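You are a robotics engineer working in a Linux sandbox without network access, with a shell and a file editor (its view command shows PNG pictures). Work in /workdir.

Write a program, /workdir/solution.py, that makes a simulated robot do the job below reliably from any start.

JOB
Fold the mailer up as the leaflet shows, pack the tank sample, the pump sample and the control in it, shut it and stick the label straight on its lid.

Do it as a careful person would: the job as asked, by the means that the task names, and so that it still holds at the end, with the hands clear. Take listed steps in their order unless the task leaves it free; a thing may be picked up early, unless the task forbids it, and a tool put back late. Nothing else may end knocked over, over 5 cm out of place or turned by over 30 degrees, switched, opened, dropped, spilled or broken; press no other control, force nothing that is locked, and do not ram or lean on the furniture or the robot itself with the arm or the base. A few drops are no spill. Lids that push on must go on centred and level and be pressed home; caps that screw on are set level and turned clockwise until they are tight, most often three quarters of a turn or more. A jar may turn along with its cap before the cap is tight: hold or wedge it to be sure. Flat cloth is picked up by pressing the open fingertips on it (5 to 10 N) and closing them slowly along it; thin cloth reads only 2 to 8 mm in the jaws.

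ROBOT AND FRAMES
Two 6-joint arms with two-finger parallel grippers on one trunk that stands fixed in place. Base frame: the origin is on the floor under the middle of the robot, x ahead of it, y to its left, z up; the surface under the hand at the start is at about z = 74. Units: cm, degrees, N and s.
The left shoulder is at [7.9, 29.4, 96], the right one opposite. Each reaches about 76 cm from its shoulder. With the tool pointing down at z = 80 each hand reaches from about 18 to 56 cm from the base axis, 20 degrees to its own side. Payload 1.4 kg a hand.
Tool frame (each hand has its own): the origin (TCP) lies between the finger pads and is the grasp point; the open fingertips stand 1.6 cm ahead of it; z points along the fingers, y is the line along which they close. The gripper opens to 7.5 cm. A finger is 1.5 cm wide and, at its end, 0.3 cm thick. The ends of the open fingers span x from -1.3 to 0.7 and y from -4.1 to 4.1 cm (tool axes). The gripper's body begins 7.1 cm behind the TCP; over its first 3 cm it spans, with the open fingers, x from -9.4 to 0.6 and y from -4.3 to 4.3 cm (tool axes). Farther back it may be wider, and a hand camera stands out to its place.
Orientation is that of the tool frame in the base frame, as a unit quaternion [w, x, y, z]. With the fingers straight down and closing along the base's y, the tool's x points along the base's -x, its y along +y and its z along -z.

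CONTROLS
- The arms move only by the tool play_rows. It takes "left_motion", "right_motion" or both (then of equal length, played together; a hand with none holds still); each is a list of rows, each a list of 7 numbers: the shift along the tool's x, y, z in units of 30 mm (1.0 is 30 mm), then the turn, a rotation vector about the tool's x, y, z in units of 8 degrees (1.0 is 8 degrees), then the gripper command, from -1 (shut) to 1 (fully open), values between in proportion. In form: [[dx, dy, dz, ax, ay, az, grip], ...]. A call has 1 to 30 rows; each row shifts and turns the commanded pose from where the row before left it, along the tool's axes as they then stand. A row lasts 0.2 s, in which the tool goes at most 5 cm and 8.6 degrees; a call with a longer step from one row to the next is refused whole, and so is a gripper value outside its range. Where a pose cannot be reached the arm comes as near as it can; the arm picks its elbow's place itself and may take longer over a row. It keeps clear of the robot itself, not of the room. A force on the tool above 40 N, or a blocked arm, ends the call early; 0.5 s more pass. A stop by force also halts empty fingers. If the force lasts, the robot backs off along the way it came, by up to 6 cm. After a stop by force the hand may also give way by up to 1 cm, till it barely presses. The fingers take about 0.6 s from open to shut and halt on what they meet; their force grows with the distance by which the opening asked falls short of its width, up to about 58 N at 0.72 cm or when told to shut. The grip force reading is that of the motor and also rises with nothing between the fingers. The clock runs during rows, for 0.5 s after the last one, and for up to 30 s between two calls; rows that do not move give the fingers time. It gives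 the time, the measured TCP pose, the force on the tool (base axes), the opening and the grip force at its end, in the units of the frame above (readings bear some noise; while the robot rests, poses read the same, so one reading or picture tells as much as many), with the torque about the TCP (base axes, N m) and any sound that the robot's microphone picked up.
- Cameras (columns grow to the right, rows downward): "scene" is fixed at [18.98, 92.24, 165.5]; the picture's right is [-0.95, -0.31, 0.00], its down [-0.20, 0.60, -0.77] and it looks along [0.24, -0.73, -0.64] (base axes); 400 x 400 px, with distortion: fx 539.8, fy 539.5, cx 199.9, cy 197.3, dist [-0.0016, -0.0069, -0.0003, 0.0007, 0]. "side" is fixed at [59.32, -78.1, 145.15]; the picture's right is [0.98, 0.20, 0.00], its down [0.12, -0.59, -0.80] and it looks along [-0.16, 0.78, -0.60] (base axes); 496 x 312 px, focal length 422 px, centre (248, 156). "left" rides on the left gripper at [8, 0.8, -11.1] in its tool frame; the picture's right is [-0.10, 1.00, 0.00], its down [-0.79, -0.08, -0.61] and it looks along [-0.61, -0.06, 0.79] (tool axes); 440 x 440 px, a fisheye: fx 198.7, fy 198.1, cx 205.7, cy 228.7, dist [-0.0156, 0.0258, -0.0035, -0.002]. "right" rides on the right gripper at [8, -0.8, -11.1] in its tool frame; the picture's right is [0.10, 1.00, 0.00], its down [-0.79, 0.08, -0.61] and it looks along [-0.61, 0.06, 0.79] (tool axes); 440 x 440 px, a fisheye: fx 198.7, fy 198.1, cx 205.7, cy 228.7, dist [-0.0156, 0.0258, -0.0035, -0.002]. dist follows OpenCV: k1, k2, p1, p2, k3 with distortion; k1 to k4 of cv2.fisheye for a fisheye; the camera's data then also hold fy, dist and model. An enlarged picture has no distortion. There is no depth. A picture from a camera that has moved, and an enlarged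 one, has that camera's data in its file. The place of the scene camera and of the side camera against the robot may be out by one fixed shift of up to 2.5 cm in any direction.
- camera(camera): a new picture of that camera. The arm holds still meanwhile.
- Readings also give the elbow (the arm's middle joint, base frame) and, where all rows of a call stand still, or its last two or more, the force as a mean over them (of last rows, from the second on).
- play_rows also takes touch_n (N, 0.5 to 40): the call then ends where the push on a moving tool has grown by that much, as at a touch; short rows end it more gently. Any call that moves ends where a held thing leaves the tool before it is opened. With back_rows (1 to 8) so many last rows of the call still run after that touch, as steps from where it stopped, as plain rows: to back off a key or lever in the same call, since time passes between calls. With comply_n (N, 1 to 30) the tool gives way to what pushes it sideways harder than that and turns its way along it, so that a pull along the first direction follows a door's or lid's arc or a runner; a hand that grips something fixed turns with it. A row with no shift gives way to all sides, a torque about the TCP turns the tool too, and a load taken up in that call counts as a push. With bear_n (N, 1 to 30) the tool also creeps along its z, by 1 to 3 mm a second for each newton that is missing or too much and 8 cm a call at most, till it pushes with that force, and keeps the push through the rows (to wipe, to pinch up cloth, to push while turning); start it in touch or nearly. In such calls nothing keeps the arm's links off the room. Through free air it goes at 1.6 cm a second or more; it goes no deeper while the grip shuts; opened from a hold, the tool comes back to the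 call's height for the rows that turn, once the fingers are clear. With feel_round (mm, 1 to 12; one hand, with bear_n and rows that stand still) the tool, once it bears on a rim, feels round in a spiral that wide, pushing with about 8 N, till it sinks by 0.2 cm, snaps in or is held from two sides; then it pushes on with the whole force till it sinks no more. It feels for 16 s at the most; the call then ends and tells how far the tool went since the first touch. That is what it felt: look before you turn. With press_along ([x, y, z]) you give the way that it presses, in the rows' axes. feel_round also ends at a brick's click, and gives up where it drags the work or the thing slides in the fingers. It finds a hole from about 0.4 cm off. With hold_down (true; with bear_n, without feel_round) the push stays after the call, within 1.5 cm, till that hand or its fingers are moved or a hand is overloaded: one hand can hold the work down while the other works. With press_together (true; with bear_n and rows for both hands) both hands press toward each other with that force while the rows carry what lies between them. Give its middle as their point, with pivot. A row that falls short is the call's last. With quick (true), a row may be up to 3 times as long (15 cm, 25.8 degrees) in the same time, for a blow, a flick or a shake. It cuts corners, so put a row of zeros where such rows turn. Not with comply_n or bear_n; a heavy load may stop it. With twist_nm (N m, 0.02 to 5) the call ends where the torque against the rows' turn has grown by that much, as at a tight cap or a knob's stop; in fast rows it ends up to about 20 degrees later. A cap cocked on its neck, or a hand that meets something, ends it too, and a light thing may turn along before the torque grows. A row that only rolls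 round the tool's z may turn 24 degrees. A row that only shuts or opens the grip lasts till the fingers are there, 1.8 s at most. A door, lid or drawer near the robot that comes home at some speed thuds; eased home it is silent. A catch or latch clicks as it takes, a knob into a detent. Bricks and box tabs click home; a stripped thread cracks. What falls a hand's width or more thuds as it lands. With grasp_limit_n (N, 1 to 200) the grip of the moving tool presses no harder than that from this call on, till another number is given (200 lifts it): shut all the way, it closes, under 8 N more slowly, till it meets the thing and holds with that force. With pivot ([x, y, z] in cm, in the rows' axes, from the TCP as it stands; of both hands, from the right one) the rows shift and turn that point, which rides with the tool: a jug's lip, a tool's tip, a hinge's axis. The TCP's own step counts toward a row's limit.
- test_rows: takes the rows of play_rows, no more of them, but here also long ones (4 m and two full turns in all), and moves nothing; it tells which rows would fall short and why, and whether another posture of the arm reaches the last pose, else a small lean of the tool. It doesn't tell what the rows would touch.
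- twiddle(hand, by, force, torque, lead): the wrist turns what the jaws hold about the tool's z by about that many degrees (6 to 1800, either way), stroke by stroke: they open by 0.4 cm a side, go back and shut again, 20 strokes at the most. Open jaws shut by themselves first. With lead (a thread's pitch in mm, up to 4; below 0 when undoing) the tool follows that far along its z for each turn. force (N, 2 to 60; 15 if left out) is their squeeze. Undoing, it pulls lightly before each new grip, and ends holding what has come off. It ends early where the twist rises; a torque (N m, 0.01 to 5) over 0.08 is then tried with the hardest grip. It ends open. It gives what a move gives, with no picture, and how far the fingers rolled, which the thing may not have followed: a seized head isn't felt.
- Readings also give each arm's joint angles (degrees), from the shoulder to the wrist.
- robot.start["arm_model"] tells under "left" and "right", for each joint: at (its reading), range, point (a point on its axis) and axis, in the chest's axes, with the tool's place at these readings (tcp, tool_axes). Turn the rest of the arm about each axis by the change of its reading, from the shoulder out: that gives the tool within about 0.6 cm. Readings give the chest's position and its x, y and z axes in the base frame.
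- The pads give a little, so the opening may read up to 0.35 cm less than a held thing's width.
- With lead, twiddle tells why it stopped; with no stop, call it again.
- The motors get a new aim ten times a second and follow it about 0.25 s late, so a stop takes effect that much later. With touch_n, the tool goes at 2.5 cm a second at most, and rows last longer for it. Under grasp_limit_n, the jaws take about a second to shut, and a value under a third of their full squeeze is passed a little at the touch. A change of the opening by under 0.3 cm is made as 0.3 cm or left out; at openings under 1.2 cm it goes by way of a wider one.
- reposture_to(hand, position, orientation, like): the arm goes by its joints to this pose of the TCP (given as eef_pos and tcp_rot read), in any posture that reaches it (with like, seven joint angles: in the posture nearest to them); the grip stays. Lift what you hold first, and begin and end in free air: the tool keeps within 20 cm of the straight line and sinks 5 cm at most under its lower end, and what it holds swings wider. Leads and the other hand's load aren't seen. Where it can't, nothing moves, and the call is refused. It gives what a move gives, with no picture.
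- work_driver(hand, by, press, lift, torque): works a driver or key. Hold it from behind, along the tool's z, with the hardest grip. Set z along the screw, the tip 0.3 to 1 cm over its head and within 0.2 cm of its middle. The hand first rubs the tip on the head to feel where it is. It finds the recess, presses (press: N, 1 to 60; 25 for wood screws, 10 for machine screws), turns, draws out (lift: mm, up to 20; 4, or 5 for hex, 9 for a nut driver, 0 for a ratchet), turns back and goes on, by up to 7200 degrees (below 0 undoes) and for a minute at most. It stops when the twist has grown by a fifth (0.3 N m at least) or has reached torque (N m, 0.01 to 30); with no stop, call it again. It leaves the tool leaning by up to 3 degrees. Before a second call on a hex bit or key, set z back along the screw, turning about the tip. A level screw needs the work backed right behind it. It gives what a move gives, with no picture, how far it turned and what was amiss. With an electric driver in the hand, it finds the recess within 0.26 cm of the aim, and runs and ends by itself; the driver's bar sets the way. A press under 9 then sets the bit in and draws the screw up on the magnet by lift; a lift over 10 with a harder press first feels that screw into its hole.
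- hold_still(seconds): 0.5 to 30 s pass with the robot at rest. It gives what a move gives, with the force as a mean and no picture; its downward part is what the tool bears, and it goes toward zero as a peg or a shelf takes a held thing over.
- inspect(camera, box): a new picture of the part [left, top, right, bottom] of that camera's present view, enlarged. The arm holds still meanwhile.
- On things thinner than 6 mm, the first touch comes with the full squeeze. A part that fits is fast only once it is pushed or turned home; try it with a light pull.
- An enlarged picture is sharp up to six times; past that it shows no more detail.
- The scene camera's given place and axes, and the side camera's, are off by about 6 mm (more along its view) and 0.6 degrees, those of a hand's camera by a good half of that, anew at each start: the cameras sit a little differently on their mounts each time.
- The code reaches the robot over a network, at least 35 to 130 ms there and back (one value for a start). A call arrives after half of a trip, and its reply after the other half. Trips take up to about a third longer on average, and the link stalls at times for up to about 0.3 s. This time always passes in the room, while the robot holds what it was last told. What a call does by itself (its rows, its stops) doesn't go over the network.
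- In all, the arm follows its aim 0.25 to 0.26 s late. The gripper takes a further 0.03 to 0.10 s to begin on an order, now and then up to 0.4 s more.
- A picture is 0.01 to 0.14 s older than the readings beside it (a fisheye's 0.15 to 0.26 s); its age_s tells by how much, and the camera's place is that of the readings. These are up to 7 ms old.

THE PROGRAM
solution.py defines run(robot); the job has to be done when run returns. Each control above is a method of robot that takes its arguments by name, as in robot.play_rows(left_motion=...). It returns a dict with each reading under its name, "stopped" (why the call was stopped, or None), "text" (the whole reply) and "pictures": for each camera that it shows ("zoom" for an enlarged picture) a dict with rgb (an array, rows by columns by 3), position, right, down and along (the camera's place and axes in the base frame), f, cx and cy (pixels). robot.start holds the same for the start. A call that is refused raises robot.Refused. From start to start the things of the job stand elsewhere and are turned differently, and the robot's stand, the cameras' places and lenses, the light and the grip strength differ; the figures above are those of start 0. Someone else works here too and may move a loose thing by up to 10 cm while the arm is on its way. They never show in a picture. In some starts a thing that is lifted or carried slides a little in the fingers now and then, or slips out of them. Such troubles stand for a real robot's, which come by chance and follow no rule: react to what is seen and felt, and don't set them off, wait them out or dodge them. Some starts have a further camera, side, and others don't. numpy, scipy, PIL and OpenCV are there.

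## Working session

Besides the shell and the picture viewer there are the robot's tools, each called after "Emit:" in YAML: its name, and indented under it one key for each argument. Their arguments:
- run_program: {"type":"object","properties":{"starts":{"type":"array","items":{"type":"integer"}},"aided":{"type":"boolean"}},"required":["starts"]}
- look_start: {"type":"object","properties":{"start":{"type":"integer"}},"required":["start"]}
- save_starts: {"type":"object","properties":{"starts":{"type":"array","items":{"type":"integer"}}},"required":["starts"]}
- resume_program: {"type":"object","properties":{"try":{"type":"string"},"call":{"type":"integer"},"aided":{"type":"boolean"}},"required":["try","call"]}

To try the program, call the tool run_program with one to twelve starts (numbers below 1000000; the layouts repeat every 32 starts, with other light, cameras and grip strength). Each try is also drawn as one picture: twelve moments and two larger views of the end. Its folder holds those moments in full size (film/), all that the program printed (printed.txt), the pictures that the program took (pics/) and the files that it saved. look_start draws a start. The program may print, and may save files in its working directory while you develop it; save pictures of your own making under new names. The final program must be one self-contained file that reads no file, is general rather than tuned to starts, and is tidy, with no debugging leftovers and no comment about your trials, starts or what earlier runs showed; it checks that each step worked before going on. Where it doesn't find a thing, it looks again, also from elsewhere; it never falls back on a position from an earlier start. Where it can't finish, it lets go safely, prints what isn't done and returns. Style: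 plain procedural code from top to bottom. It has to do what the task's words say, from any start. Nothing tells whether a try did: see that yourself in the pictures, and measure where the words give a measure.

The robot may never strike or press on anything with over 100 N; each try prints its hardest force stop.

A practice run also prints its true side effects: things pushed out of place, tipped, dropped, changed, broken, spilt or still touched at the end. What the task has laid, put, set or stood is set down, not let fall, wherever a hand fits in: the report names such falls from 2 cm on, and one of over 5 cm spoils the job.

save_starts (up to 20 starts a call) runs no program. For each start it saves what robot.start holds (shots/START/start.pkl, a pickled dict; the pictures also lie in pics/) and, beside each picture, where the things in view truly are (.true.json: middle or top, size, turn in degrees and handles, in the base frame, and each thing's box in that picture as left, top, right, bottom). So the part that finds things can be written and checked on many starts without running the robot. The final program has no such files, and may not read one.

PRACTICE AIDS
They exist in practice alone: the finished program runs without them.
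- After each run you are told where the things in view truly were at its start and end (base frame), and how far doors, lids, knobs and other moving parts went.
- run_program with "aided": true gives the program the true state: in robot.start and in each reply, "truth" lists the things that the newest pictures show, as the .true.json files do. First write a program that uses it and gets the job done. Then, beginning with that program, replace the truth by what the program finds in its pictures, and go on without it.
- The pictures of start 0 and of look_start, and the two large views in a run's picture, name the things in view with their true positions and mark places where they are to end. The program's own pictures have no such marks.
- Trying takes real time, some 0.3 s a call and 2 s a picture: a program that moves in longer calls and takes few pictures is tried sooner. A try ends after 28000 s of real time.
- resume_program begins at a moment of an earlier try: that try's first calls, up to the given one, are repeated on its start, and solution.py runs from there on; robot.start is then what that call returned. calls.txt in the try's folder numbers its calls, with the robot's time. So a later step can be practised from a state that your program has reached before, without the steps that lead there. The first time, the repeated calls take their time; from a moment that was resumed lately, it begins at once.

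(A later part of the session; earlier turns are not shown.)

```bash
cd /workdir; cat src/e_fold.py
```

```text
# ---------------------------------------------------------------- holding the mailer

def leaning(hand, outward, forward=0.0, camera=(0, -1, 0)):
    """Tool axes with the hand leaning out to its own side and the fingers pointing toward the lid by so many degrees."""
    return tool(way(-ACROSS[hand] * tan(outward), tan(forward), -1), way(*camera))


def upright_tool(hand, outward, forward=0.0):
    """Tool axes with the jaws closing from front to back and the camera on the hand's own side."""
    return leaning(hand, outward, forward, (ACROSS[hand], 0, 0))


def side_tool(hand, lean, tilt=21.0, base=None):
    """Tool axes with the jaws closing across the mailer, the hand leaning out to its own side and toward the front."""
    axes = frame_of(K['pose'])[1] if base is None else base[1]
    return axes @ tool((-ACROSS[hand] * sin(lean) * cos(tilt), sin(tilt), -cos(lean) * cos(tilt)), (0, -1, 0))


def backed(stop, by, opening=None):
    """A stop drawn back along the fingers."""
    return stop[0] - by * stop[1][:, 2], stop[1], stop[2] if opening is None else opening


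def aloft(pose, height, roll):
    """The base's frame when it is lifted and rolled left side up."""
    origin, axes = frame_of(pose)
    return origin + height * UP, axes @ spin((0, 1, 0), roll)


def wall_grip(fold, base=None):
    """The stop at which the right hand holds the front wall from above."""
    origin, axes = panel_frame('front', {'front': fold}, base)
    return origin + axes @ vec(5, -8.75, 0), axes @ tool((-sin(20), cos(20), 0), (1, 0, 0)), 0


def back_grip(fold, base=None):
    """The stop at which the left hand has the back wall's corner between its fingers, from the side."""
    origin, axes = panel_frame('back', {'back': fold}, base)
    return origin + axes @ vec(-7.7, 10, 0), axes @ tool((cos(28), -sin(28), 0), (0, -1, 0)), 0


def side_grip(hand, base=None):
    """The stop at which a hand holds its finished side wall from above."""
    return tip_at(on_panel('base', 8.47 * ACROSS[hand], 0, 1.35, base=base), side_tool(hand, 0, 25, base), 0)


def note_grip(hand):
    """Keep where the holding hand is in the mailer's frame. Under a push the arm gives a little more than it reads."""
    (origin, axes), (p, R) = frame_of(K['pose']), where(hand)
    K['holder'], K['grip'] = hand, (axes.T @ (p - 0.06 * K['push'][hand][:3] - origin), axes.T @ R)


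def carrying(base):
    """The stop at which the holding hand has the mailer's base at a frame."""
    origin, axes = base
    return origin + axes @ K['grip'][0], axes @ K['grip'][1], 0


def take(hand, stop, opening, run_up):
    """Come in along the fingers and shut them on card."""
    travel(hand, backed(stop, run_up, opening))
    follow(hand, [backed(stop, 1, opening)], speed=2)
    settle(hand)
    follow(hand, [backed(stop, 0, opening), stop], rest=3)
    need(width(hand) > 0.08, f'the {hand} hand shut on nothing')


def let_go(hand):
    shift(hand, 0, push=0)
    set_jaws(hand, np.clip(width(hand) + 1.2, 3, OPEN), grasp_limit_n=200)
    shift(hand, -8 * K['goal'][hand][1][:, 2])
    if K['holder'] == hand:
        K['holder'] = None


def hold_mailer(hand):
    """Let a hand hold the mailer down: by the side wall on its side if that is finished, else by the back wall."""
    if K['holder'] != hand:
        finished = K['folds'].get(hand + ' outer', 0) > 80
        refit(hand, back=3 if finished else 9)
        take(hand, side_grip(hand) if finished else back_grip(K['folds']['back']), 3.5, 7)
        if not finished:
            follow(hand, [back_grip(88)])
            K['folds']['back'] = 88
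        shift(hand, 0, push=-10 * UP)
        if K['holder']:
            let_go(OTHER[hand])
        note_grip(hand)


def check_hold(others=(), **doubts):
    refit(OTHER[K['holder']], others=others, **doubts)
    note_grip(K['holder'])


def slide(pose):
    """Slide the mailer to a pose by the wall that is held."""
    hand = K['holder']
    if np.linalg.norm((pose - K['pose']) / (1.5, 1.5, 5)) > 1:
        follow(hand, [carrying(aloft(K['pose'], 0.3, 0))], push=0)
        follow(hand, [carrying(aloft(pose, 0.3, 0))], speed=2, turning=5, carrying=True)
        follow(hand, [carrying(frame_of(pose))], push=-10 * UP, rest=1)
        K['pose'] = pose
        check_hold()


def near_site(site, tolerance=1.0):
    return np.linalg.norm((K['pose'] - site) / (2.2, 3, 7)) < tolerance


def put_back(site):
    """Slide the open box back to a site if it has got away from there."""
    if not near_site(site):
        make_room(K['rooms']['lid'], mailer_balls(frame_of((K['pose'] + site) / 2)))
        hold_mailer('left')
        slide(site)
        let_go('left')
        refit('left', back=3)


# ---------------------------------------------------------------- front and back wall

# Rows for which a crease is kept folded so that it takes its set, and the share of the angle that then stays.
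DWELL, SET = 24, 0.585


def pry_stops(start):
    """Stops at which the rear fingertip pins the base, and the front one comes down, takes the wall's edge and lifts it."""
    inset = min(2.0, 7.1 - 5.72 * cos(start))
    pin = place(3.5, inset - 5.15, CARD)

    def stop(rock, opening):
        return tip_at(pin, tool(way(0, -sin(rock - 2.3), -cos(rock - 2.3)), way(1, 0, 0)), opening, -1)

    edges = [vec(inset + 5.72 * cos(fold), 5.72 * sin(fold)) for fold in np.linspace(start, start + (24 if start < 4 else 46), 7)]
    rocks = [np.degrees(np.arctan2(edge[1], edge[0]) - np.arctan2(edges[0][1], edges[0][0])) for edge in edges]
    return [stop(0, OPEN)] + [stop(rock, edge @ vec(cos(rock), sin(rock))) for rock, edge in zip(rocks, edges)]


def pry_front_wall(force):
    """One fingertip pins the base, the other one takes the wall's edge and lifts it by rocking the hand."""
    hand, start = 'right', max(0, K['folds'].get('front', 0.0))
    (p, R, _), *rocking = pry_stops(start)
    travel(hand, (p + 5 * UP, R, OPEN), (p + 1.5 * UP, R, OPEN))
    move(hand, p + 0.7 * UP, speed=0.4)
    settle(hand)
    K['contact'][hand] = vec(0, -1.5 if start < 4 else -3.5, 1.6)
    follow(hand, [(p, R, OPEN)] * 2, speed=0.4, push=-16 * UP)
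    follow(hand, [backed(rocking[0], 0, 0)], grasp_limit_n=12, rest=1)
    K['contact'][hand] = vec(0, -3.3, 1.6)
    K['folds']['front'] = np.interp(start, (0, 5, 18, 26, 45), (6, 16, 30, 50, 62))
    follow(hand, [backed(stop, 0, 0) for stop in rocking[1:]], push=-force * UP, turning=4)
    p, R = where(hand)
    pin = p + R @ vec(0, -width(hand) / 2, 1.6)
    follow(hand, [tip_at(pin + 0.4 * UP, R, opening, -1) for opening in np.linspace(width(hand), OPEN, 4)[1:]]
           + [tip_at(pin + 9 * UP, rocking[0][1], OPEN, -1)], push=0, rest=1, grasp_limit_n=200)
    K['contact'][hand] = vec(0, 0, 1.6)


# The blank on its way from tipped up to set down: shift toward the lid, turn, height, roll, front wall, back wall.
TIPPED, NEARLY, DOWN = (-3, 31, 6.6, 26, 68, 0), (-1, 10, 2.6, 10, 75, 50), (0, 0, 0, 0, 75, 80)


def tipping(site, shift_, yaw, height, roll, front, back):
    """The base's frame, the folds and the stops of both hands at a moment of raising the walls."""
    base = aloft(beside(site, 0, shift_, yaw), height, roll)
    return base, {'front': front, 'back': back}, {'right': wall_grip(front, base), 'left': back_grip(back, base)}


def tip_and_fork(site):
    """Tip the blank up by its front wall, take the back wall from the side and fold it well over. That hand keeps its hold."""
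    fold = K['folds']['front'] + 8
    (p, R, _), up = wall_grip(fold), panel_frame('front', {'front': fold})[1] @ vec(0, -1, 0)
    travel('right', (p + 4.5 * up, R, 3.5))
    move('right', p + 0.5 * up, speed=1.5)
    settle('right')
    follow('right', [(p, R, 3.5), (p, R, 0)], rest=2)
    need(width('right') > 0.08, 'the right hand missed the front wall')
    stops = [tipping(site, *TIPPED[:2], height, roll, *TIPPED[4:])[2] for height, roll in ((0.5, 0), (2, 2), (4.3, 12), TIPPED[2:4])]
    K['way_down'] = [stop['right'] for stop in stops[::-1]]
    follow('right', [wall_grip(TIPPED[4])] + K['way_down'][::-1], speed=1.5, turning=4, rest=1, carrying=True)
    K['pose'] = beside(site, 0, *TIPPED[:2])
    settle('right')
    shift('right', 0)
    fork = stops[-1]['left']
    p, R, _ = backed(fork, 8.5)
    travel('left', (p + 6 * UP, R, 5), (p, R, 5))
    follow('left', [backed(fork, 0, 5)], speed=2)
    set_jaws('left', 0)
    need(width('left') > 0.08, 'the left hand missed the back wall')
    stops = [tipping(site, *moment)[2] for moment in lerp(TIPPED, NEARLY, 4) + lerp(NEARLY, DOWN, 3)]
    play({hand: [stop[hand] for stop in stops] for hand in HANDS}, speed=2, turning=6, rest=1)
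    K.update(pose=site, way_down=[])
    p, R, _ = backed(stops[-1]['right'], 6)
    follow('right', [backed(stops[-1]['right'], 0, 3)] * 2 + [(p, R, 3), (p + way(14, 0, 5), R, 3)])
    follow('left', [back_grip(fold) for fold in (95, 115, 130)], push=5 * way(0, -0.5, -1), turning=6, rest=DWELL)
    follow('left', [back_grip(fold) for fold in (115, 100, 88)], push=-8 * UP, turning=6)
    K['folds'].update(front=K['folds']['front'] + 3, back=88)
    note_grip('left')


# Points on the lower part of a finger, from its pad outward, in the tool frame.
FINGER_END = np.array([(x, y, 1.6 - up) for up in np.arange(0, 4.1, 0.25) for x, y in (
    (0.65, 0), (-0.55 - 0.86 * up, 0), (0.65, 0.2 + 0.186 * up + 0.24 * max(up - 2.85, 0)), (-0.55 - 0.86 * up, 0.2 + 0.07 * up))])


def touching(name, x, y, R, folds, fingers=(1, -1)):
    """Where the fingertips are when the given fingers, with their tips over a point of a panel, just touch its outside."""
    origin, axes = panel_frame(name, folds)
    tip = origin + axes @ vec(x, y, 0)
    points = (tip + np.vstack([FINGER_END * (1, f, 1) - (0, 0, 1.6) for f in fingers]) @ R.T - origin) @ axes
    outline = np.float32(PANELS[name][3])
    depth = max(z for u, v, z in points if cv2.pointPolygonTest(outline, (u, v), False) >= 0)
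    return tip - (depth + CARD / 2) * axes[:, 2]


def sweep(hand, name, stop_at, fold, end, most, rest=0):
    """Push a flap round its crease, no faster than the soft arm follows, while the holding hand takes up the push."""
    other, outward = OTHER[hand], PANELS[name][2]
    crease = panel_frame(name)[1] @ vec(outward[1], -outward[0], 0)
    for _ in range(int((end - fold) / 10) + 4):
        behind = 15 * lag(hand)[:3] @ panel_frame(name, {name: fold})[1][:, 2]
        if fold == end and behind < 5:
            break
        ahead = min(np.clip(24 - behind, 5, 18), end - fold)
        fold = min(fold + ahead + 1e-6, end)
        stop, push = stop_at(fold), needed_push(hand, most * np.interp(fold, (70, 110), (0.4, 1)))
        push[:3] = spin(crease, ahead) @ push[:3]
        level, arm = push[:3] * (1, 1, 0), (stop[0] - K['goal'][other][0]) / 100
        brace = np.r_[K['push'][other][2] * UP - 0.5 * level, -0.5 * cross(arm, level)[2] * UP]
        play({hand: [stop], other: [(*K['goal'][other], None)]}, push={hand: push, other: brace}, speed=0.8)
    if rest:
        shift(hand, 0, rest=rest)
    K['folds'][name] = SET * end


def ease_off(hand, stops, speed=1.0):
    """Let a flap come back slowly along stops."""
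    other = OTHER[hand]
    play({hand: stops, other: [(*K['goal'][other], None)] * len(stops)}, push={hand: 0, other: K['push'][other][2] * UP}, speed=speed)


def front_wall_stop(fold):
    R = upright_tool('right', 15, np.interp(fold, (90, 150), (24, 12)))
    return tip_at(touching('front', 2, -10, R, {'front': fold}), R)


def crease_front_wall(force):
    """Press the front wall down toward the base with the shut fingers, so that it will stand upright by itself."""
    start = K['folds']['front'] - 15
    travel('right', backed(front_wall_stop(start), 5), front_wall_stop(start), speed=3)
    sweep('right', 'front', front_wall_stop, start, 158, force, DWELL)
    ease_off('right', [front_wall_stop(fold) for fold in (140, 120, 100, 90, 80, 70)])
    follow('right', [backed(front_wall_stop(70), 7)], rest=1)


# ---------------------------------------------------------------- ears and side walls

def back_ear_stop(hand, fold):
    name, R = hand + ' back ear', side_tool(hand, 45, np.interp(fold, (30, 140), (6, 39)))
    return tip_at(touching(name, ACROSS[hand] * 12.1, 7.4, R, {name: fold, 'back': 88}), R)


def front_ear_stop(hand, fold, backing):
    """The rear finger is low on the ear, so that the wall stays up. Past 50 degrees the other one goes in front of the wall."""
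    name, R = hand + ' front ear', upright_tool(hand, np.interp(fold, (0, 30, 90, 140), (36, 45, 45, 31)), np.interp(fold, (50, 100), (20, 0)))
    rear = 1 if R[:, 1] @ way(0, 1, 0) > 0 else -1
    tip = touching(name, ACROSS[hand] * np.interp(fold, (20, 80, 140), (12.4, 11.2, 11.7)), -6.8, R, {name: fold, 'front': 87}, (rear,))
    return tip_at(tip, R, max(SHUT, (tip - place(0, -backing, 0)) @ way(0, 1, 0) * np.interp(fold, (75, 100), (0, 1))), rear)


def fold_back_ear(hand):
    """Sweep the ear round with the shut fingers till it lies near its wall, and hold it there a moment."""
    start = K['folds'].get(hand + ' back ear', 0) - 25
    stop = back_ear_stop(hand, start)
    travel(hand, backed(stop, 5), stop, speed=3)
    sweep(hand, hand + ' back ear', lambda fold: back_ear_stop(hand, fold), start, 148, 8, DWELL)
    ease_off(hand, [back_ear_stop(hand, fold) for fold in (135, 115, 95, 78, 62)])
    follow(hand, [backed(back_ear_stop(hand, 62), 7)], rest=1)


def ear_grip(fold, opening):
    """The stop at which the right hand has its front ear between the fingers, from above."""
    origin, axes = panel_frame('right front ear', {'right front ear': fold, 'front': 86})
    return tip_at(origin + axes @ vec(11.8, -8.1, 0), axes @ tool((0, 1, 0), (1, 0, 0)), opening)


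def break_front_ear():
    """A crease is stiff till it has been folded once, too stiff for the loose wall to stand a push. So take the ear and bend it."""
    start = K['folds'].get('right front ear', 0)
    take('right', ear_grip(start, 0), 3.5, 5)
    follow('right', [ear_grip(fold, 0) for fold in np.linspace(start, 50, 5)[1:]], turning=6, rest=6)
    follow('right', [ear_grip(38, 0), ear_grip(26, 0), ear_grip(26, 3), ear_grip(26, 3), backed(ear_grip(26, 3), 5)], speed=2)
    K['folds']['right front ear'] = 26


def fold_front_ear(hand):
    """Sweep the ear round with one finger and pinch it toward its wall, which that stands upright."""
    if hand == 'right' and K['folds'].get('right front ear', 0) < 20:
        break_front_ear()
    start, inward = min(K['folds'].get(hand + ' front ear', 0) - 35, 20), way(-ACROSS[hand], 0, 0)
    stop = front_ear_stop(hand, start, 7)
    travel(hand, backed(stop, 5), stop, speed=3)
    follow(hand, [front_ear_stop(hand, fold, 7) for fold in np.linspace(start, 50, 5)[1:]], speed=1, push=inward + way(0, 0.5, 0))
    follow(hand, [front_ear_stop(hand, fold, 7) for fold in (62, 75, 88, 100)], speed=1, push=2 * inward, rest=1)
    follow(hand, [front_ear_stop(hand, *step) for step in lerp((100, 7), (146, 5.2), 4)], speed=0.7, rest=DWELL, push=1.5 * inward)
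    follow(hand, [front_ear_stop(hand, *step) for step in lerp((146, 5.2), (110, 5.2), 2) + lerp((110, 5.2), (100, 7), 3)], speed=0.4, push=0)
    p, R, wide = front_ear_stop(hand, 100, 7)
    away = backed((p - 2 * inward, R, wide), 8)
    follow(hand, [(p - 2 * inward, R, wide), away, (away[0] - 3 * inward + way(0, 6, 0), R, wide)], rest=1)
    K['folds'][hand + ' front ear'] = SET * 146


def lifted(hand, part):
    """The base's frame when it is so far on the way up, with the hand's side higher."""
    return aloft(K['pose'], 8 * part, -10 * part * ACROSS[hand])


def side_stop(hand, lift, outer, over, a, b, lean=None, opening=None, spare=0.0):
    """The stop at which the fingertips lie on the inner and the outer side wall, a and b from the strip between them."""
    side, base = ACROSS[hand], lifted(hand, lift)
    folds = {hand + ' outer': outer, hand + ' top': over / 2, hand + ' inner': over / 2}
    upper = on_panel(hand + ' inner', side * (15.24 + a), 0, -CARD / 2 - spare, folds, base)
    chord = (upper - on_panel(hand + ' outer', side * (14.6 - b), 0, -CARD / 2, folds, base)) @ base[1]
    lean = np.degrees(np.arctan2(chord[2], -side * chord[0])) if lean is None else lean
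    R = side_tool(hand, lean, np.interp(over, (20, 110), (21, 33)), base)
    finger = 1 if R[:, 1] @ base[1] @ vec(-side * cos(lean), 0, sin(lean)) > 0 else -1
    return tip_at(upper, R, np.linalg.norm(chord) if opening is None else opening, finger)


# Moments of raising a side wall, as values for side_stop.
OUTSIDE, UNDER, TOUCH = (1, 0, 0, 8, 0, 60, 5, 3.0), (1, 0, 0, 3.6, 0, 60, 5, 3.0), (0.7, 10, 6, 3.8, 0, 58, 5, 0.2)
HALF, LEVEL = (0.3, 42, 12, 4, 0, 55, 5, 0.2), (0, 65, 12, 4, 0, 53, 5, 0.2)


def raise_side(hand):
    """Lift the mailer, get the upper finger under the side's flat strip and set the mailer down, so that the strip folds up."""
    other = OTHER[hand]
    p, R, _ = side_stop(hand, *OUTSIDE)
    travel(hand, (p + 5 * UP, R, 5))
    K['way_down'] = [carrying(frame_of(K['pose']))]
    follow(other, [carrying(aloft(K['pose'], 1.5, 0)), carrying(lifted(hand, 1))], push=0, turning=3, speed=1.5, rest=1, carrying=True)
    follow(hand, [(p, R, 5), side_stop(hand, *UNDER)], speed=2)
    steps = lerp(UNDER, TOUCH, 2) + lerp(TOUCH, HALF, 3) + lerp(HALF, LEVEL, 2)
    play({hand: [side_stop(hand, *step) for step in steps], other: [carrying(lifted(hand, step[0])) for step in steps]}, speed=1.2)
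    shift(other, 0, push=-10 * UP)
    K['way_down'] = []
    K['folds'].update({hand + ' outer': 65, hand + ' top': 6, hand + ' inner': 6})


def rolling_stop(hand, outer, over):
    return side_stop(hand, 0, outer, over, 4, 0, np.interp(over, (10, 50, 90), (55, 52, 45)), np.interp(over, (10, 25), (5, 5.4)), 0.15)


def roll_over(hand):
    """Stand the side wall up and turn its inner half over with the upper finger, whose pad presses the strip between them flat."""
    side, outer, over = ACROSS[hand], K['folds'][hand + ' outer'], max(10, K['folds'][hand + ' top'] + K['folds'][hand + ' inner'])
    follow(hand, [rolling_stop(hand, *step) for step in lerp((outer, over), (88, min(over, 90)), 2)], speed=1.2, push=2 * way(-side, 0, 0))
    overs = [each for each in (23, 37, 50, 50, 63, 77) if each > over] + [90, 90]
    follow(hand, [rolling_stop(hand, 90, each) for each in overs], speed=1, push=[4 * way(-side * cos(each), 0, -sin(each)) for each in overs])
    edge = side_stop(hand, 0, 90, 115, 1.8, 4)
    follow(hand, [side_stop(hand, 0, 90, 100, 3, 2.5), edge, edge], speed=1, turning=4, push=[-4 * UP, -4 * UP, -17 * UP], rest=12)
    overs = (122, 130, 138, 146, 155, 155, 163, 171)
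    follow(hand, [edge] + [side_stop(hand, 0, 90, each, 4, 3.8) for each in overs] + [wall_squeeze(hand, -7)], speed=1, turning=4,
           push=[-4 * UP] + [-(3 + 3 * sin(each)) * UP for each in (*overs, 180)], rest=1)
    K['folds'].update({hand + ' ' + part: 90 for part in ('outer', 'top', 'inner', 'front ear', 'back ear')})


def wall_squeeze(hand, lean, opening=1.1):
    """The stop at which the fingers are astride the double wall."""
    return side_stop(hand, 0, 90, 180, 4, 3.8, lean, opening)


def seat_tab(hand):
    """Squeeze the double wall and roll the hand inward, which draws the inner half down with its tab into the slot."""
    set_jaws(hand, 0, grasp_limit_n=30, rest=4)
    if hand == 'left':
        let_go('right')
        park('right')
    follow(hand, [wall_squeeze(hand, lean, 0) for lean in (-12, -22, -22, -22, -12)], push=-10 * UP, turning=3)
    follow(hand, [wall_squeeze(hand, -4, 0)], push=0, turning=3)
    let_go(hand)
```

```bash
cd /workdir; cat src/z_run.py src/i_plan.py
```

```text
# ---------------------------------------------------------------- the job, step by step

def find_things():
    """Find the jars and the label, and choose where to work."""
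    card = mailer_balls()
    K.update(near=card[:, 0].min(), far=max(card[:, 0].max() + 1, 63))
    views = fixed_views() + [overview(hand) for hand in HANDS]
    K['label'] = find_label(views)
    need(K['label'] is not None, 'the label is not in view')
    K['bare'] = bare_table(views)
    for name in JARS:
        spot = find_jar(views, name)
        if spot is None:
            search_jar(name)
        else:
            K['jars'][name] = spot
    plan_sites()


def lift_front_wall():
    """Bring the blank to where it is worked on, and pry its front wall up."""
    force, strokes = 23, 0
    for _ in range(22):
        refit('right', front=14 if K['folds'].get('front', 0) > 1 else 0.1)
        if K['folds']['front'] > 45:
            return
        if lies_well(strokes):
            make_room(moved(K['prying'][1], K['pose']))
            park('left')
            if not attempt(pry_front_wall, force):
                force = max(force - 3, 17)
        else:
            poses, room = route(K['sites']['pry'])
            make_room(K['rooms']['pry'], room)
            strokes += near_site(K['sites']['pry'], 2.5)
            attempt(drag_blank, poses)
    raise Trouble('the front wall does not come up')


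def raise_back_wall():
    make_room(*(K['rooms'][stage] for stage in ('walls', 'right', 'left')))
    park('left')
    refit('right', front=6, back=3)
    tip_and_fork(K['sites']['walls'])
    check_hold(front=6, lid=4)


def stand_front_wall():
    hold_mailer('left')
    slide(K['sites']['right'])
    for force in (19, 24):
        crease_front_wall(force)
        check_hold(front=8, left_front_ear=4, right_front_ear=4)
        if K['folds']['front'] > 83:
            return
    need(K['folds']['front'] > 78, 'the front wall does not stay up')


def fold_ears(hand):
    hold_mailer(OTHER[hand])
    slide(K['sites'][hand])
    for name, fold in ((hand + ' back ear', fold_back_ear), (hand + ' front ear', fold_front_ear)):
        if K['folds'].get(name, 0) < 45:
            fold(hand)
            check_hold([{name: angle} for angle in (-5, 10, 25, 40)])
        need(K['folds'][name] >= 45, f'the {name} does not stay folded')


def fold_side(hand):
    """Roll a side wall over its ears till it clicks. After a failure it is taken up from whatever state it has sprung back to."""
    parts = [hand + ' ' + part for part in ('outer', 'top', 'inner')]
    if K['again']:
        states = [dict(zip(parts, angles)) for angles in ((0, 0, 0), (20, 3, 3), (38, 4, 4), (52, 5, 5), (52, 35, 15), (52, 48, 58), (90, 90, 90))]
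        refit(hand, others=states, back=9, **{parts[0]: 4, parts[2]: 6})
    outer = K['folds'].get(parts[0], 0)
    hold_mailer(OTHER[hand])
    slide(K['sites'][hand])
    clicks = K['clicks']
    if outer > 80:
        take(hand, wall_squeeze(hand, 0, 0), 3.5, 7)
    else:
        if outer > 28:
            stop = rolling_stop(hand, outer, K['folds'][parts[1]] + K['folds'][parts[2]])
            travel(hand, backed(stop, 6), backed(stop, 1), speed=3)
        else:
            raise_side(hand)
        roll_over(hand)
    seat_tab(hand)
    need(K['clicks'] > clicks or outer > 80, f'the {hand} side wall did not click home')


def fold_right_ears():
    fold_ears('right')


def fold_right_side():
    fold_side('right')


def fold_left_ears():
    fold_ears('left')


def fold_left_side():
    fold_side('left')


def pack_jars():
    K['folds'].update(front=90, back=90)
    for _ in range(6):
        refit('left', back=3)
        put_back(K['sites']['lid'])
        name = next((name for name in JARS if name not in K['packed']), None)
        if name is None:
            return
        if name not in K['jars']:
            search_jar(name)
        pack_jar(name)
    raise Trouble('the jars do not stay in the mailer')


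def fold_right_wing():
    refit('left', back=3, lid=4)
    put_back(K['sites']['lid'])
    hold_lid('left')
    crease_wing('right')
    leave_lid('left')


def shut_lid():
    refit('right', back=2, lid=4)
    put_back(K['sites']['lid'])
    hold_lid('right')
    take_wing('left')
    break_tuck('right')
    refit('right', tuck=8)
    tilt_lid('left')
    refit('right', lid=4, tuck=6)
    take_ridge('right')
    free_wing('left')
    refit('left', lid=5)
    stand_behind('left')
    tuck_in('right')
    refit('left', lid=15)
    need(K['folds']['lid'] > 84, 'the lid does not stay shut')


def stick_label():
    park('left')
    lay_label(peel_label())
    press_label()


def back_off():
    """Set down what is held, let go and draw both hands back."""
    for hand in HANDS:
        K['contact'][hand] = vec(0, 0, 1.6)
    carrier = 'left' if K['load'] in JARS else K['holder'] or 'right'
    for hand in (OTHER[carrier], carrier):
        try:
            if hand == carrier and K['way_down'] and width(hand) > 0.1:
                follow(hand, K['way_down'], speed=1.5, push=0)
                if K['load'] in JARS and K['way_down'][-1][0][2] < TABLE + JAR_GRIP + 0.1:
                    K['jars'][K['load']] = where(hand)[0][:2]
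            if not parked(hand):
                let_go(hand)
                park(hand)
        except Trouble:
            resume_from_reading(hand)
    K.update(way_down=[], load=None, holder=None)


def attempt(action, *arguments):
    """Do something, and back off if it fails. Returns whether it worked."""
    try:
        action(*arguments)
        return True
    except Trouble as trouble:
        print(f"{action.__name__.replace('_', ' ')}: {trouble}")
        back_off()
        return False


STEPS = (calibrate_on_blank, find_things, lift_front_wall, raise_back_wall, stand_front_wall, fold_right_ears, fold_right_side,
         fold_left_ears, fold_left_side, pack_jars, fold_right_wing, shut_lid, stick_label)


def run(robot):
    begin(robot)
    for k, step in enumerate(STEPS):
        for count in range(4):
            K['again'] = count > 0
            if attempt(step):
                break
        else:
            print('Not done:', ', '.join(step.__name__.replace('_', ' ') for step in STEPS[k:]))
            return
    park(*HANDS)


# ---------------------------------------------------------------- where to work

def stage_needs():
    """For each stage the stops of the hands and the mailer as balls, laid out with the mailer at the origin."""
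    kept = K['pose'], K['folds']
    K['pose'], K['folds'] = np.zeros(3), {}
    needs = {'pry': ([('right', stop) for stop in (pry_stops(0)[0], pry_stops(25)[-1], wall_grip(58, frame_of((0, 2, 0))), wall_grip(68))],
                     np.vstack([mailer_balls(), mailer_balls(frame_of((0, 3, 0)))]))}
    moments = [tipping(K['pose'], *moment) for moment in ((*TIPPED[:2], 0.5, 0, *TIPPED[4:]), TIPPED, NEARLY, DOWN)]
    needs['walls'] = ([('right', moments[0][2]['right']), ('left', backed(moments[1][2]['left'], 8.5, 5)), ('left', back_grip(130))]
                      + [pair for _, _, stops in moments[1:] for pair in stops.items()],
                      np.vstack([mailer_balls(base, folds) for base, folds, _ in moments]))
    K['folds'] = {'front': 87, 'back': 88}
    for hand in ('right', 'left'):
        stops = [back_ear_stop(hand, fold) for fold in (-25, 148)] + [front_ear_stop(hand, fold, 7) for fold in (-35, 0, 30, 65, 100)]
        stops += [backed(stops[0], 3), backed(stops[2], 3)] + [ear_grip(0, 3.5), ear_grip(50, 0)] * (hand == 'right')
        stops += [side_stop(hand, *moment) for moment in (OUTSIDE, LEVEL, (0, 90, 90, 4, 0, 45, 5.4), (0, 90, 180, 4, 3.8))]
        holding = ([('right', backed(front_wall_stop(40), 3)), ('left', back_grip(88)), ('left', back_grip(88, lifted(hand, 1))),
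                    ('left', backed(back_grip(88), 8, 3))] if hand == 'right' else [('right', side_grip('right', base)) for base in (None, lifted(hand, 1))])
        needs[hand] = [(hand, stop) for stop in stops] + holding, mailer_balls()
        K['folds'].update({hand + ' ' + part: 90 for part in ('outer', 'top', 'inner', 'front ear', 'back ear')})
    needs['lid'] = ([(hand, stop) for hand in HANDS for stop in lid_grips(hand, 4.5)[::3]]
                    + [('right', stop) for stop in (wing_stop('right', -25), wing_stop('right', 155), tuck_grip('right', 60, 0),
                                                    ridge_stop('right', 30, 0), ridge_stop('right', 70, 130))]
                    + [('left', stop) for stop in (wing_pinch('left', -25), wing_pinch('left', 174, 30), behind_stops('left')[-1])],
                    mailer_balls())
    K['pose'], K['folds'] = kept
    return needs


def with_hands(stops, card):
    return np.vstack([card] + [hand_balls(*stop) for _, stop in stops])


def merit_of(stops, balls, site, enough=-np.inf):
    """How well (up to 10) the stops are within reach and the balls clear of feeder and trunk, with the mailer at a site."""
    merit, (origin, axes) = min(10, 5 * gap(moved(balls, site), [feeder_block()]) + 2, 4 * gap(moved(balls, site), [TRUNK]) + 4), frame_of(site)
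    for hand, (p, R, _) in stops:
        if merit > enough:
            merit = min(merit, slack(hand, origin + axes @ (p - TABLE * UP), axes @ R))
    return merit


def best_site(stops, card, liked):
    """The site of most merit near a liked one."""
    balls, sites, best = with_hands(stops, card), [], (-np.inf, None)
    for site in np.mgrid[33:45:1.5, -8:21:2.0, -110:-59:5.0].reshape(3, -1).T:
        beyond = max(0, moved(card, site)[:, 0].max() - K['far']) + max(0, K['near'] + 4 - site[0])
        sites.append((np.linalg.norm((site - liked) * (0.4, 0.25, 0.08)) + beyond, site))
    for cost, site in sorted(sites, key=lambda option: option[0] - merit_of([], balls, option[1])):
        best = max(best, (merit_of(stops, balls, site, best[0] + cost) - cost, site), key=lambda option: option[0])
    return best[1]


def plan_sites():
    """Choose where each stage is done, and note the room that it takes. The table is known to be free as far as the blank lay on it."""
    needs, sites, rooms = stage_needs(), {}, {}
    for stage, liked in (('walls', (40.5, 0, -90)), ('pry', None), ('right', (40.5, 0, -90)), ('left', (40.5, -2, -90)), ('lid', (40.5, 0, -90))):
        sites[stage] = best_site(*needs[stage], beside(sites['walls'], 0, -5, 5) if liked is None else liked)
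        rooms[stage] = moved(with_hands(*needs[stage]), sites[stage])
    stages = list(needs)
    for stage, before in zip(stages[1:], stages):
        rooms[stage] = np.vstack([rooms[stage], moved(needs[stage][1], (sites[stage] + sites[before]) / 2)])
    K.update(sites=sites, rooms=rooms, prying=(needs['pry'][0], with_hands(*needs['pry'])))


def lies_well(strokes):
    """Whether the blank's front wall can be pried up where it lies. Less will do after each stroke that was to mend that."""
    off, begun = K['pose'] - K['sites']['pry'], K['folds'].get('front', 0) > 3
    near = np.linalg.norm(vec(*off[:2], wrap(off[2])) / (3.5, 6, 20)) < (2.2 if begun else 1)
    return near and merit_of(*K['prying'], K['pose']) > min(merit_of(*K['prying'], K['sites']['pry']) - 3, 6) - 4 * begun - strokes


def make_room(*rooms):
    clear_jars(np.vstack(rooms), np.vstack([K['rooms'][stage] for stage in ('walls', 'right', 'left')]))


def route(goal):
    """Poses by which the flat blank is dragged to a goal clear of the feeder, and the room that this takes."""
    start, card = K['pose'], mailer_balls(frame_of(np.zeros(3)))
    jars, short, best = [jar_block(spot) for spot in K['jars'].values()], wrap(goal[2] - K['pose'][2]), (np.inf,)
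    for turning in (short, short - 360 * np.sign(short)) if abs(short) > 130 else (short,):
        t = np.linspace(0, 1, 5 + int(abs(turning) / 12))[1:, None]
        for bow in np.mgrid[-12:13:4.0, -12:21:4.0].reshape(2, -1).T:
            poses = start + t * np.r_[goal[:2] - start[:2], turning] + np.sin(np.pi * t) * np.r_[bow, 0]
            balls = np.vstack([moved(card, pose) for pose in poses])
            cost = (4 * max(0, 2 - gap(balls, [feeder_block(), TRUNK])) + max(0, balls[:, 0].max() - K['far']) + 0.08 * np.linalg.norm(bow)
                    + 2 * max(0, K['near'] + 3 - poses[:, 0].min()) + 0.5 * max(0, balls[:, 1].max() - 34) + 0.01 * abs(turning)
                    + 0.7 * sum(gap(balls, [jar]) < 0.8 for jar in jars))
            best = min(best, (cost, poses, balls), key=lambda option: option[0])
    return best[1:]


# Points of the blank to drag it by, well inside because the fingertips creep over the card.
DRAG_POINTS = [(x, 0) for x in (-11.5, -5.5, 5.5, 11.5)] + [(x, y) for x in (-3.5, 3.5) for y in (-2.5, 8, 13, 16.5)]


def drag_stop(hand, pose, point):
    """The stop at which the shut fingertips stand on a point of the blank, pointing away from the shoulder."""
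    origin, axes = frame_of(pose)
    tip = origin + axes @ vec(*point, CARD + 0.2)
    out = (tip - K['arm'][hand]['point'][0]) * (1, 1, 0)
    return tip_at(tip, tool(unit(out) * np.interp(np.linalg.norm(out), (25, 60), (0.1, 0.75)) - UP, -out))


def drag_postures(hand, poses, point):
    """The arm as balls while it follows a point of the blank along poses, as far as it can."""
    arms = []
    for pose in poses:
        stop = drag_stop(hand, pose, point)
        if slack(hand, *stop[:2]) < 8 or gap(hand_balls(*stop), standing_things() + [TRUNK]) < 1:
            break
        arms.append(arm_balls(hand, posture(hand, *stop[:2])[0], SHUT))
    return arms


def drag_blank(poses):
    """Press a fingertip of each hand on the blank and drag it along poses, as far as they can follow."""
    poses, best = [K['pose'], *poses[:7]], (0, 0, None)
    arms = {hand: {point: drag_postures(hand, poses, point) for point in DRAG_POINTS} for hand in HANDS}
    for left, right in ((left, right) for left in DRAG_POINTS for right in DRAG_POINTS):
        span, gaps = np.linalg.norm(np.subtract(left, right)), [gap_between(*pair) for pair in zip(arms['left'][left], arms['right'][right])]
        count = next((k for k, room in enumerate(gaps) if room < 3), len(gaps))
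        if span > 14 and count > 1:
            best = max(best, (count + 0.02 * min(gaps[:count] + [10]) - 0.01 * abs(span - 23), count, (left, right)))
    need(best[1], 'the blank lies out of reach')
    stops = {hand: [drag_stop(hand, pose, point) for pose in poses[:best[1]]] for hand, point in zip(HANDS, best[2])}
    park('right')
    for hand in HANDS:
        travel(hand, (stops[hand][0][0] + 4 * UP, *stops[hand][0][1:]))
    refit()
    if np.linalg.norm((K['pose'] - poses[0]) / (1, 1, 4)) < 1:
        play({hand: stops[hand][:1] for hand in HANDS}, speed=0.8)
        play({hand: stops[hand][:1] for hand in HANDS}, push={hand: -7 * UP for hand in HANDS})
        steps = {hand: np.diff([p for p, _, _ in stops[hand]], axis=0) for hand in HANDS}
        drags = {hand: [step / (np.linalg.norm(step) + 0.4 / len(steps[hand])) for step in steps[hand]] for hand in HANDS}
        K['pose'] = np.r_[poses[best[1] - 1][:2], wrap(poses[best[1] - 1][2])]
        play({hand: stops[hand][1:] for hand in HANDS}, speed=2.5, rest=2,
             push={hand: [6.5 * drag - 7 * UP for drag in drags[hand]] for hand in HANDS})
        play({hand: [(stops[hand][-1][0] + height * UP, *stops[hand][-1][1:]) for height in (0.5, 10)] for hand in HANDS},
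             push={hand: 0 for hand in HANDS}, rest=1)
```

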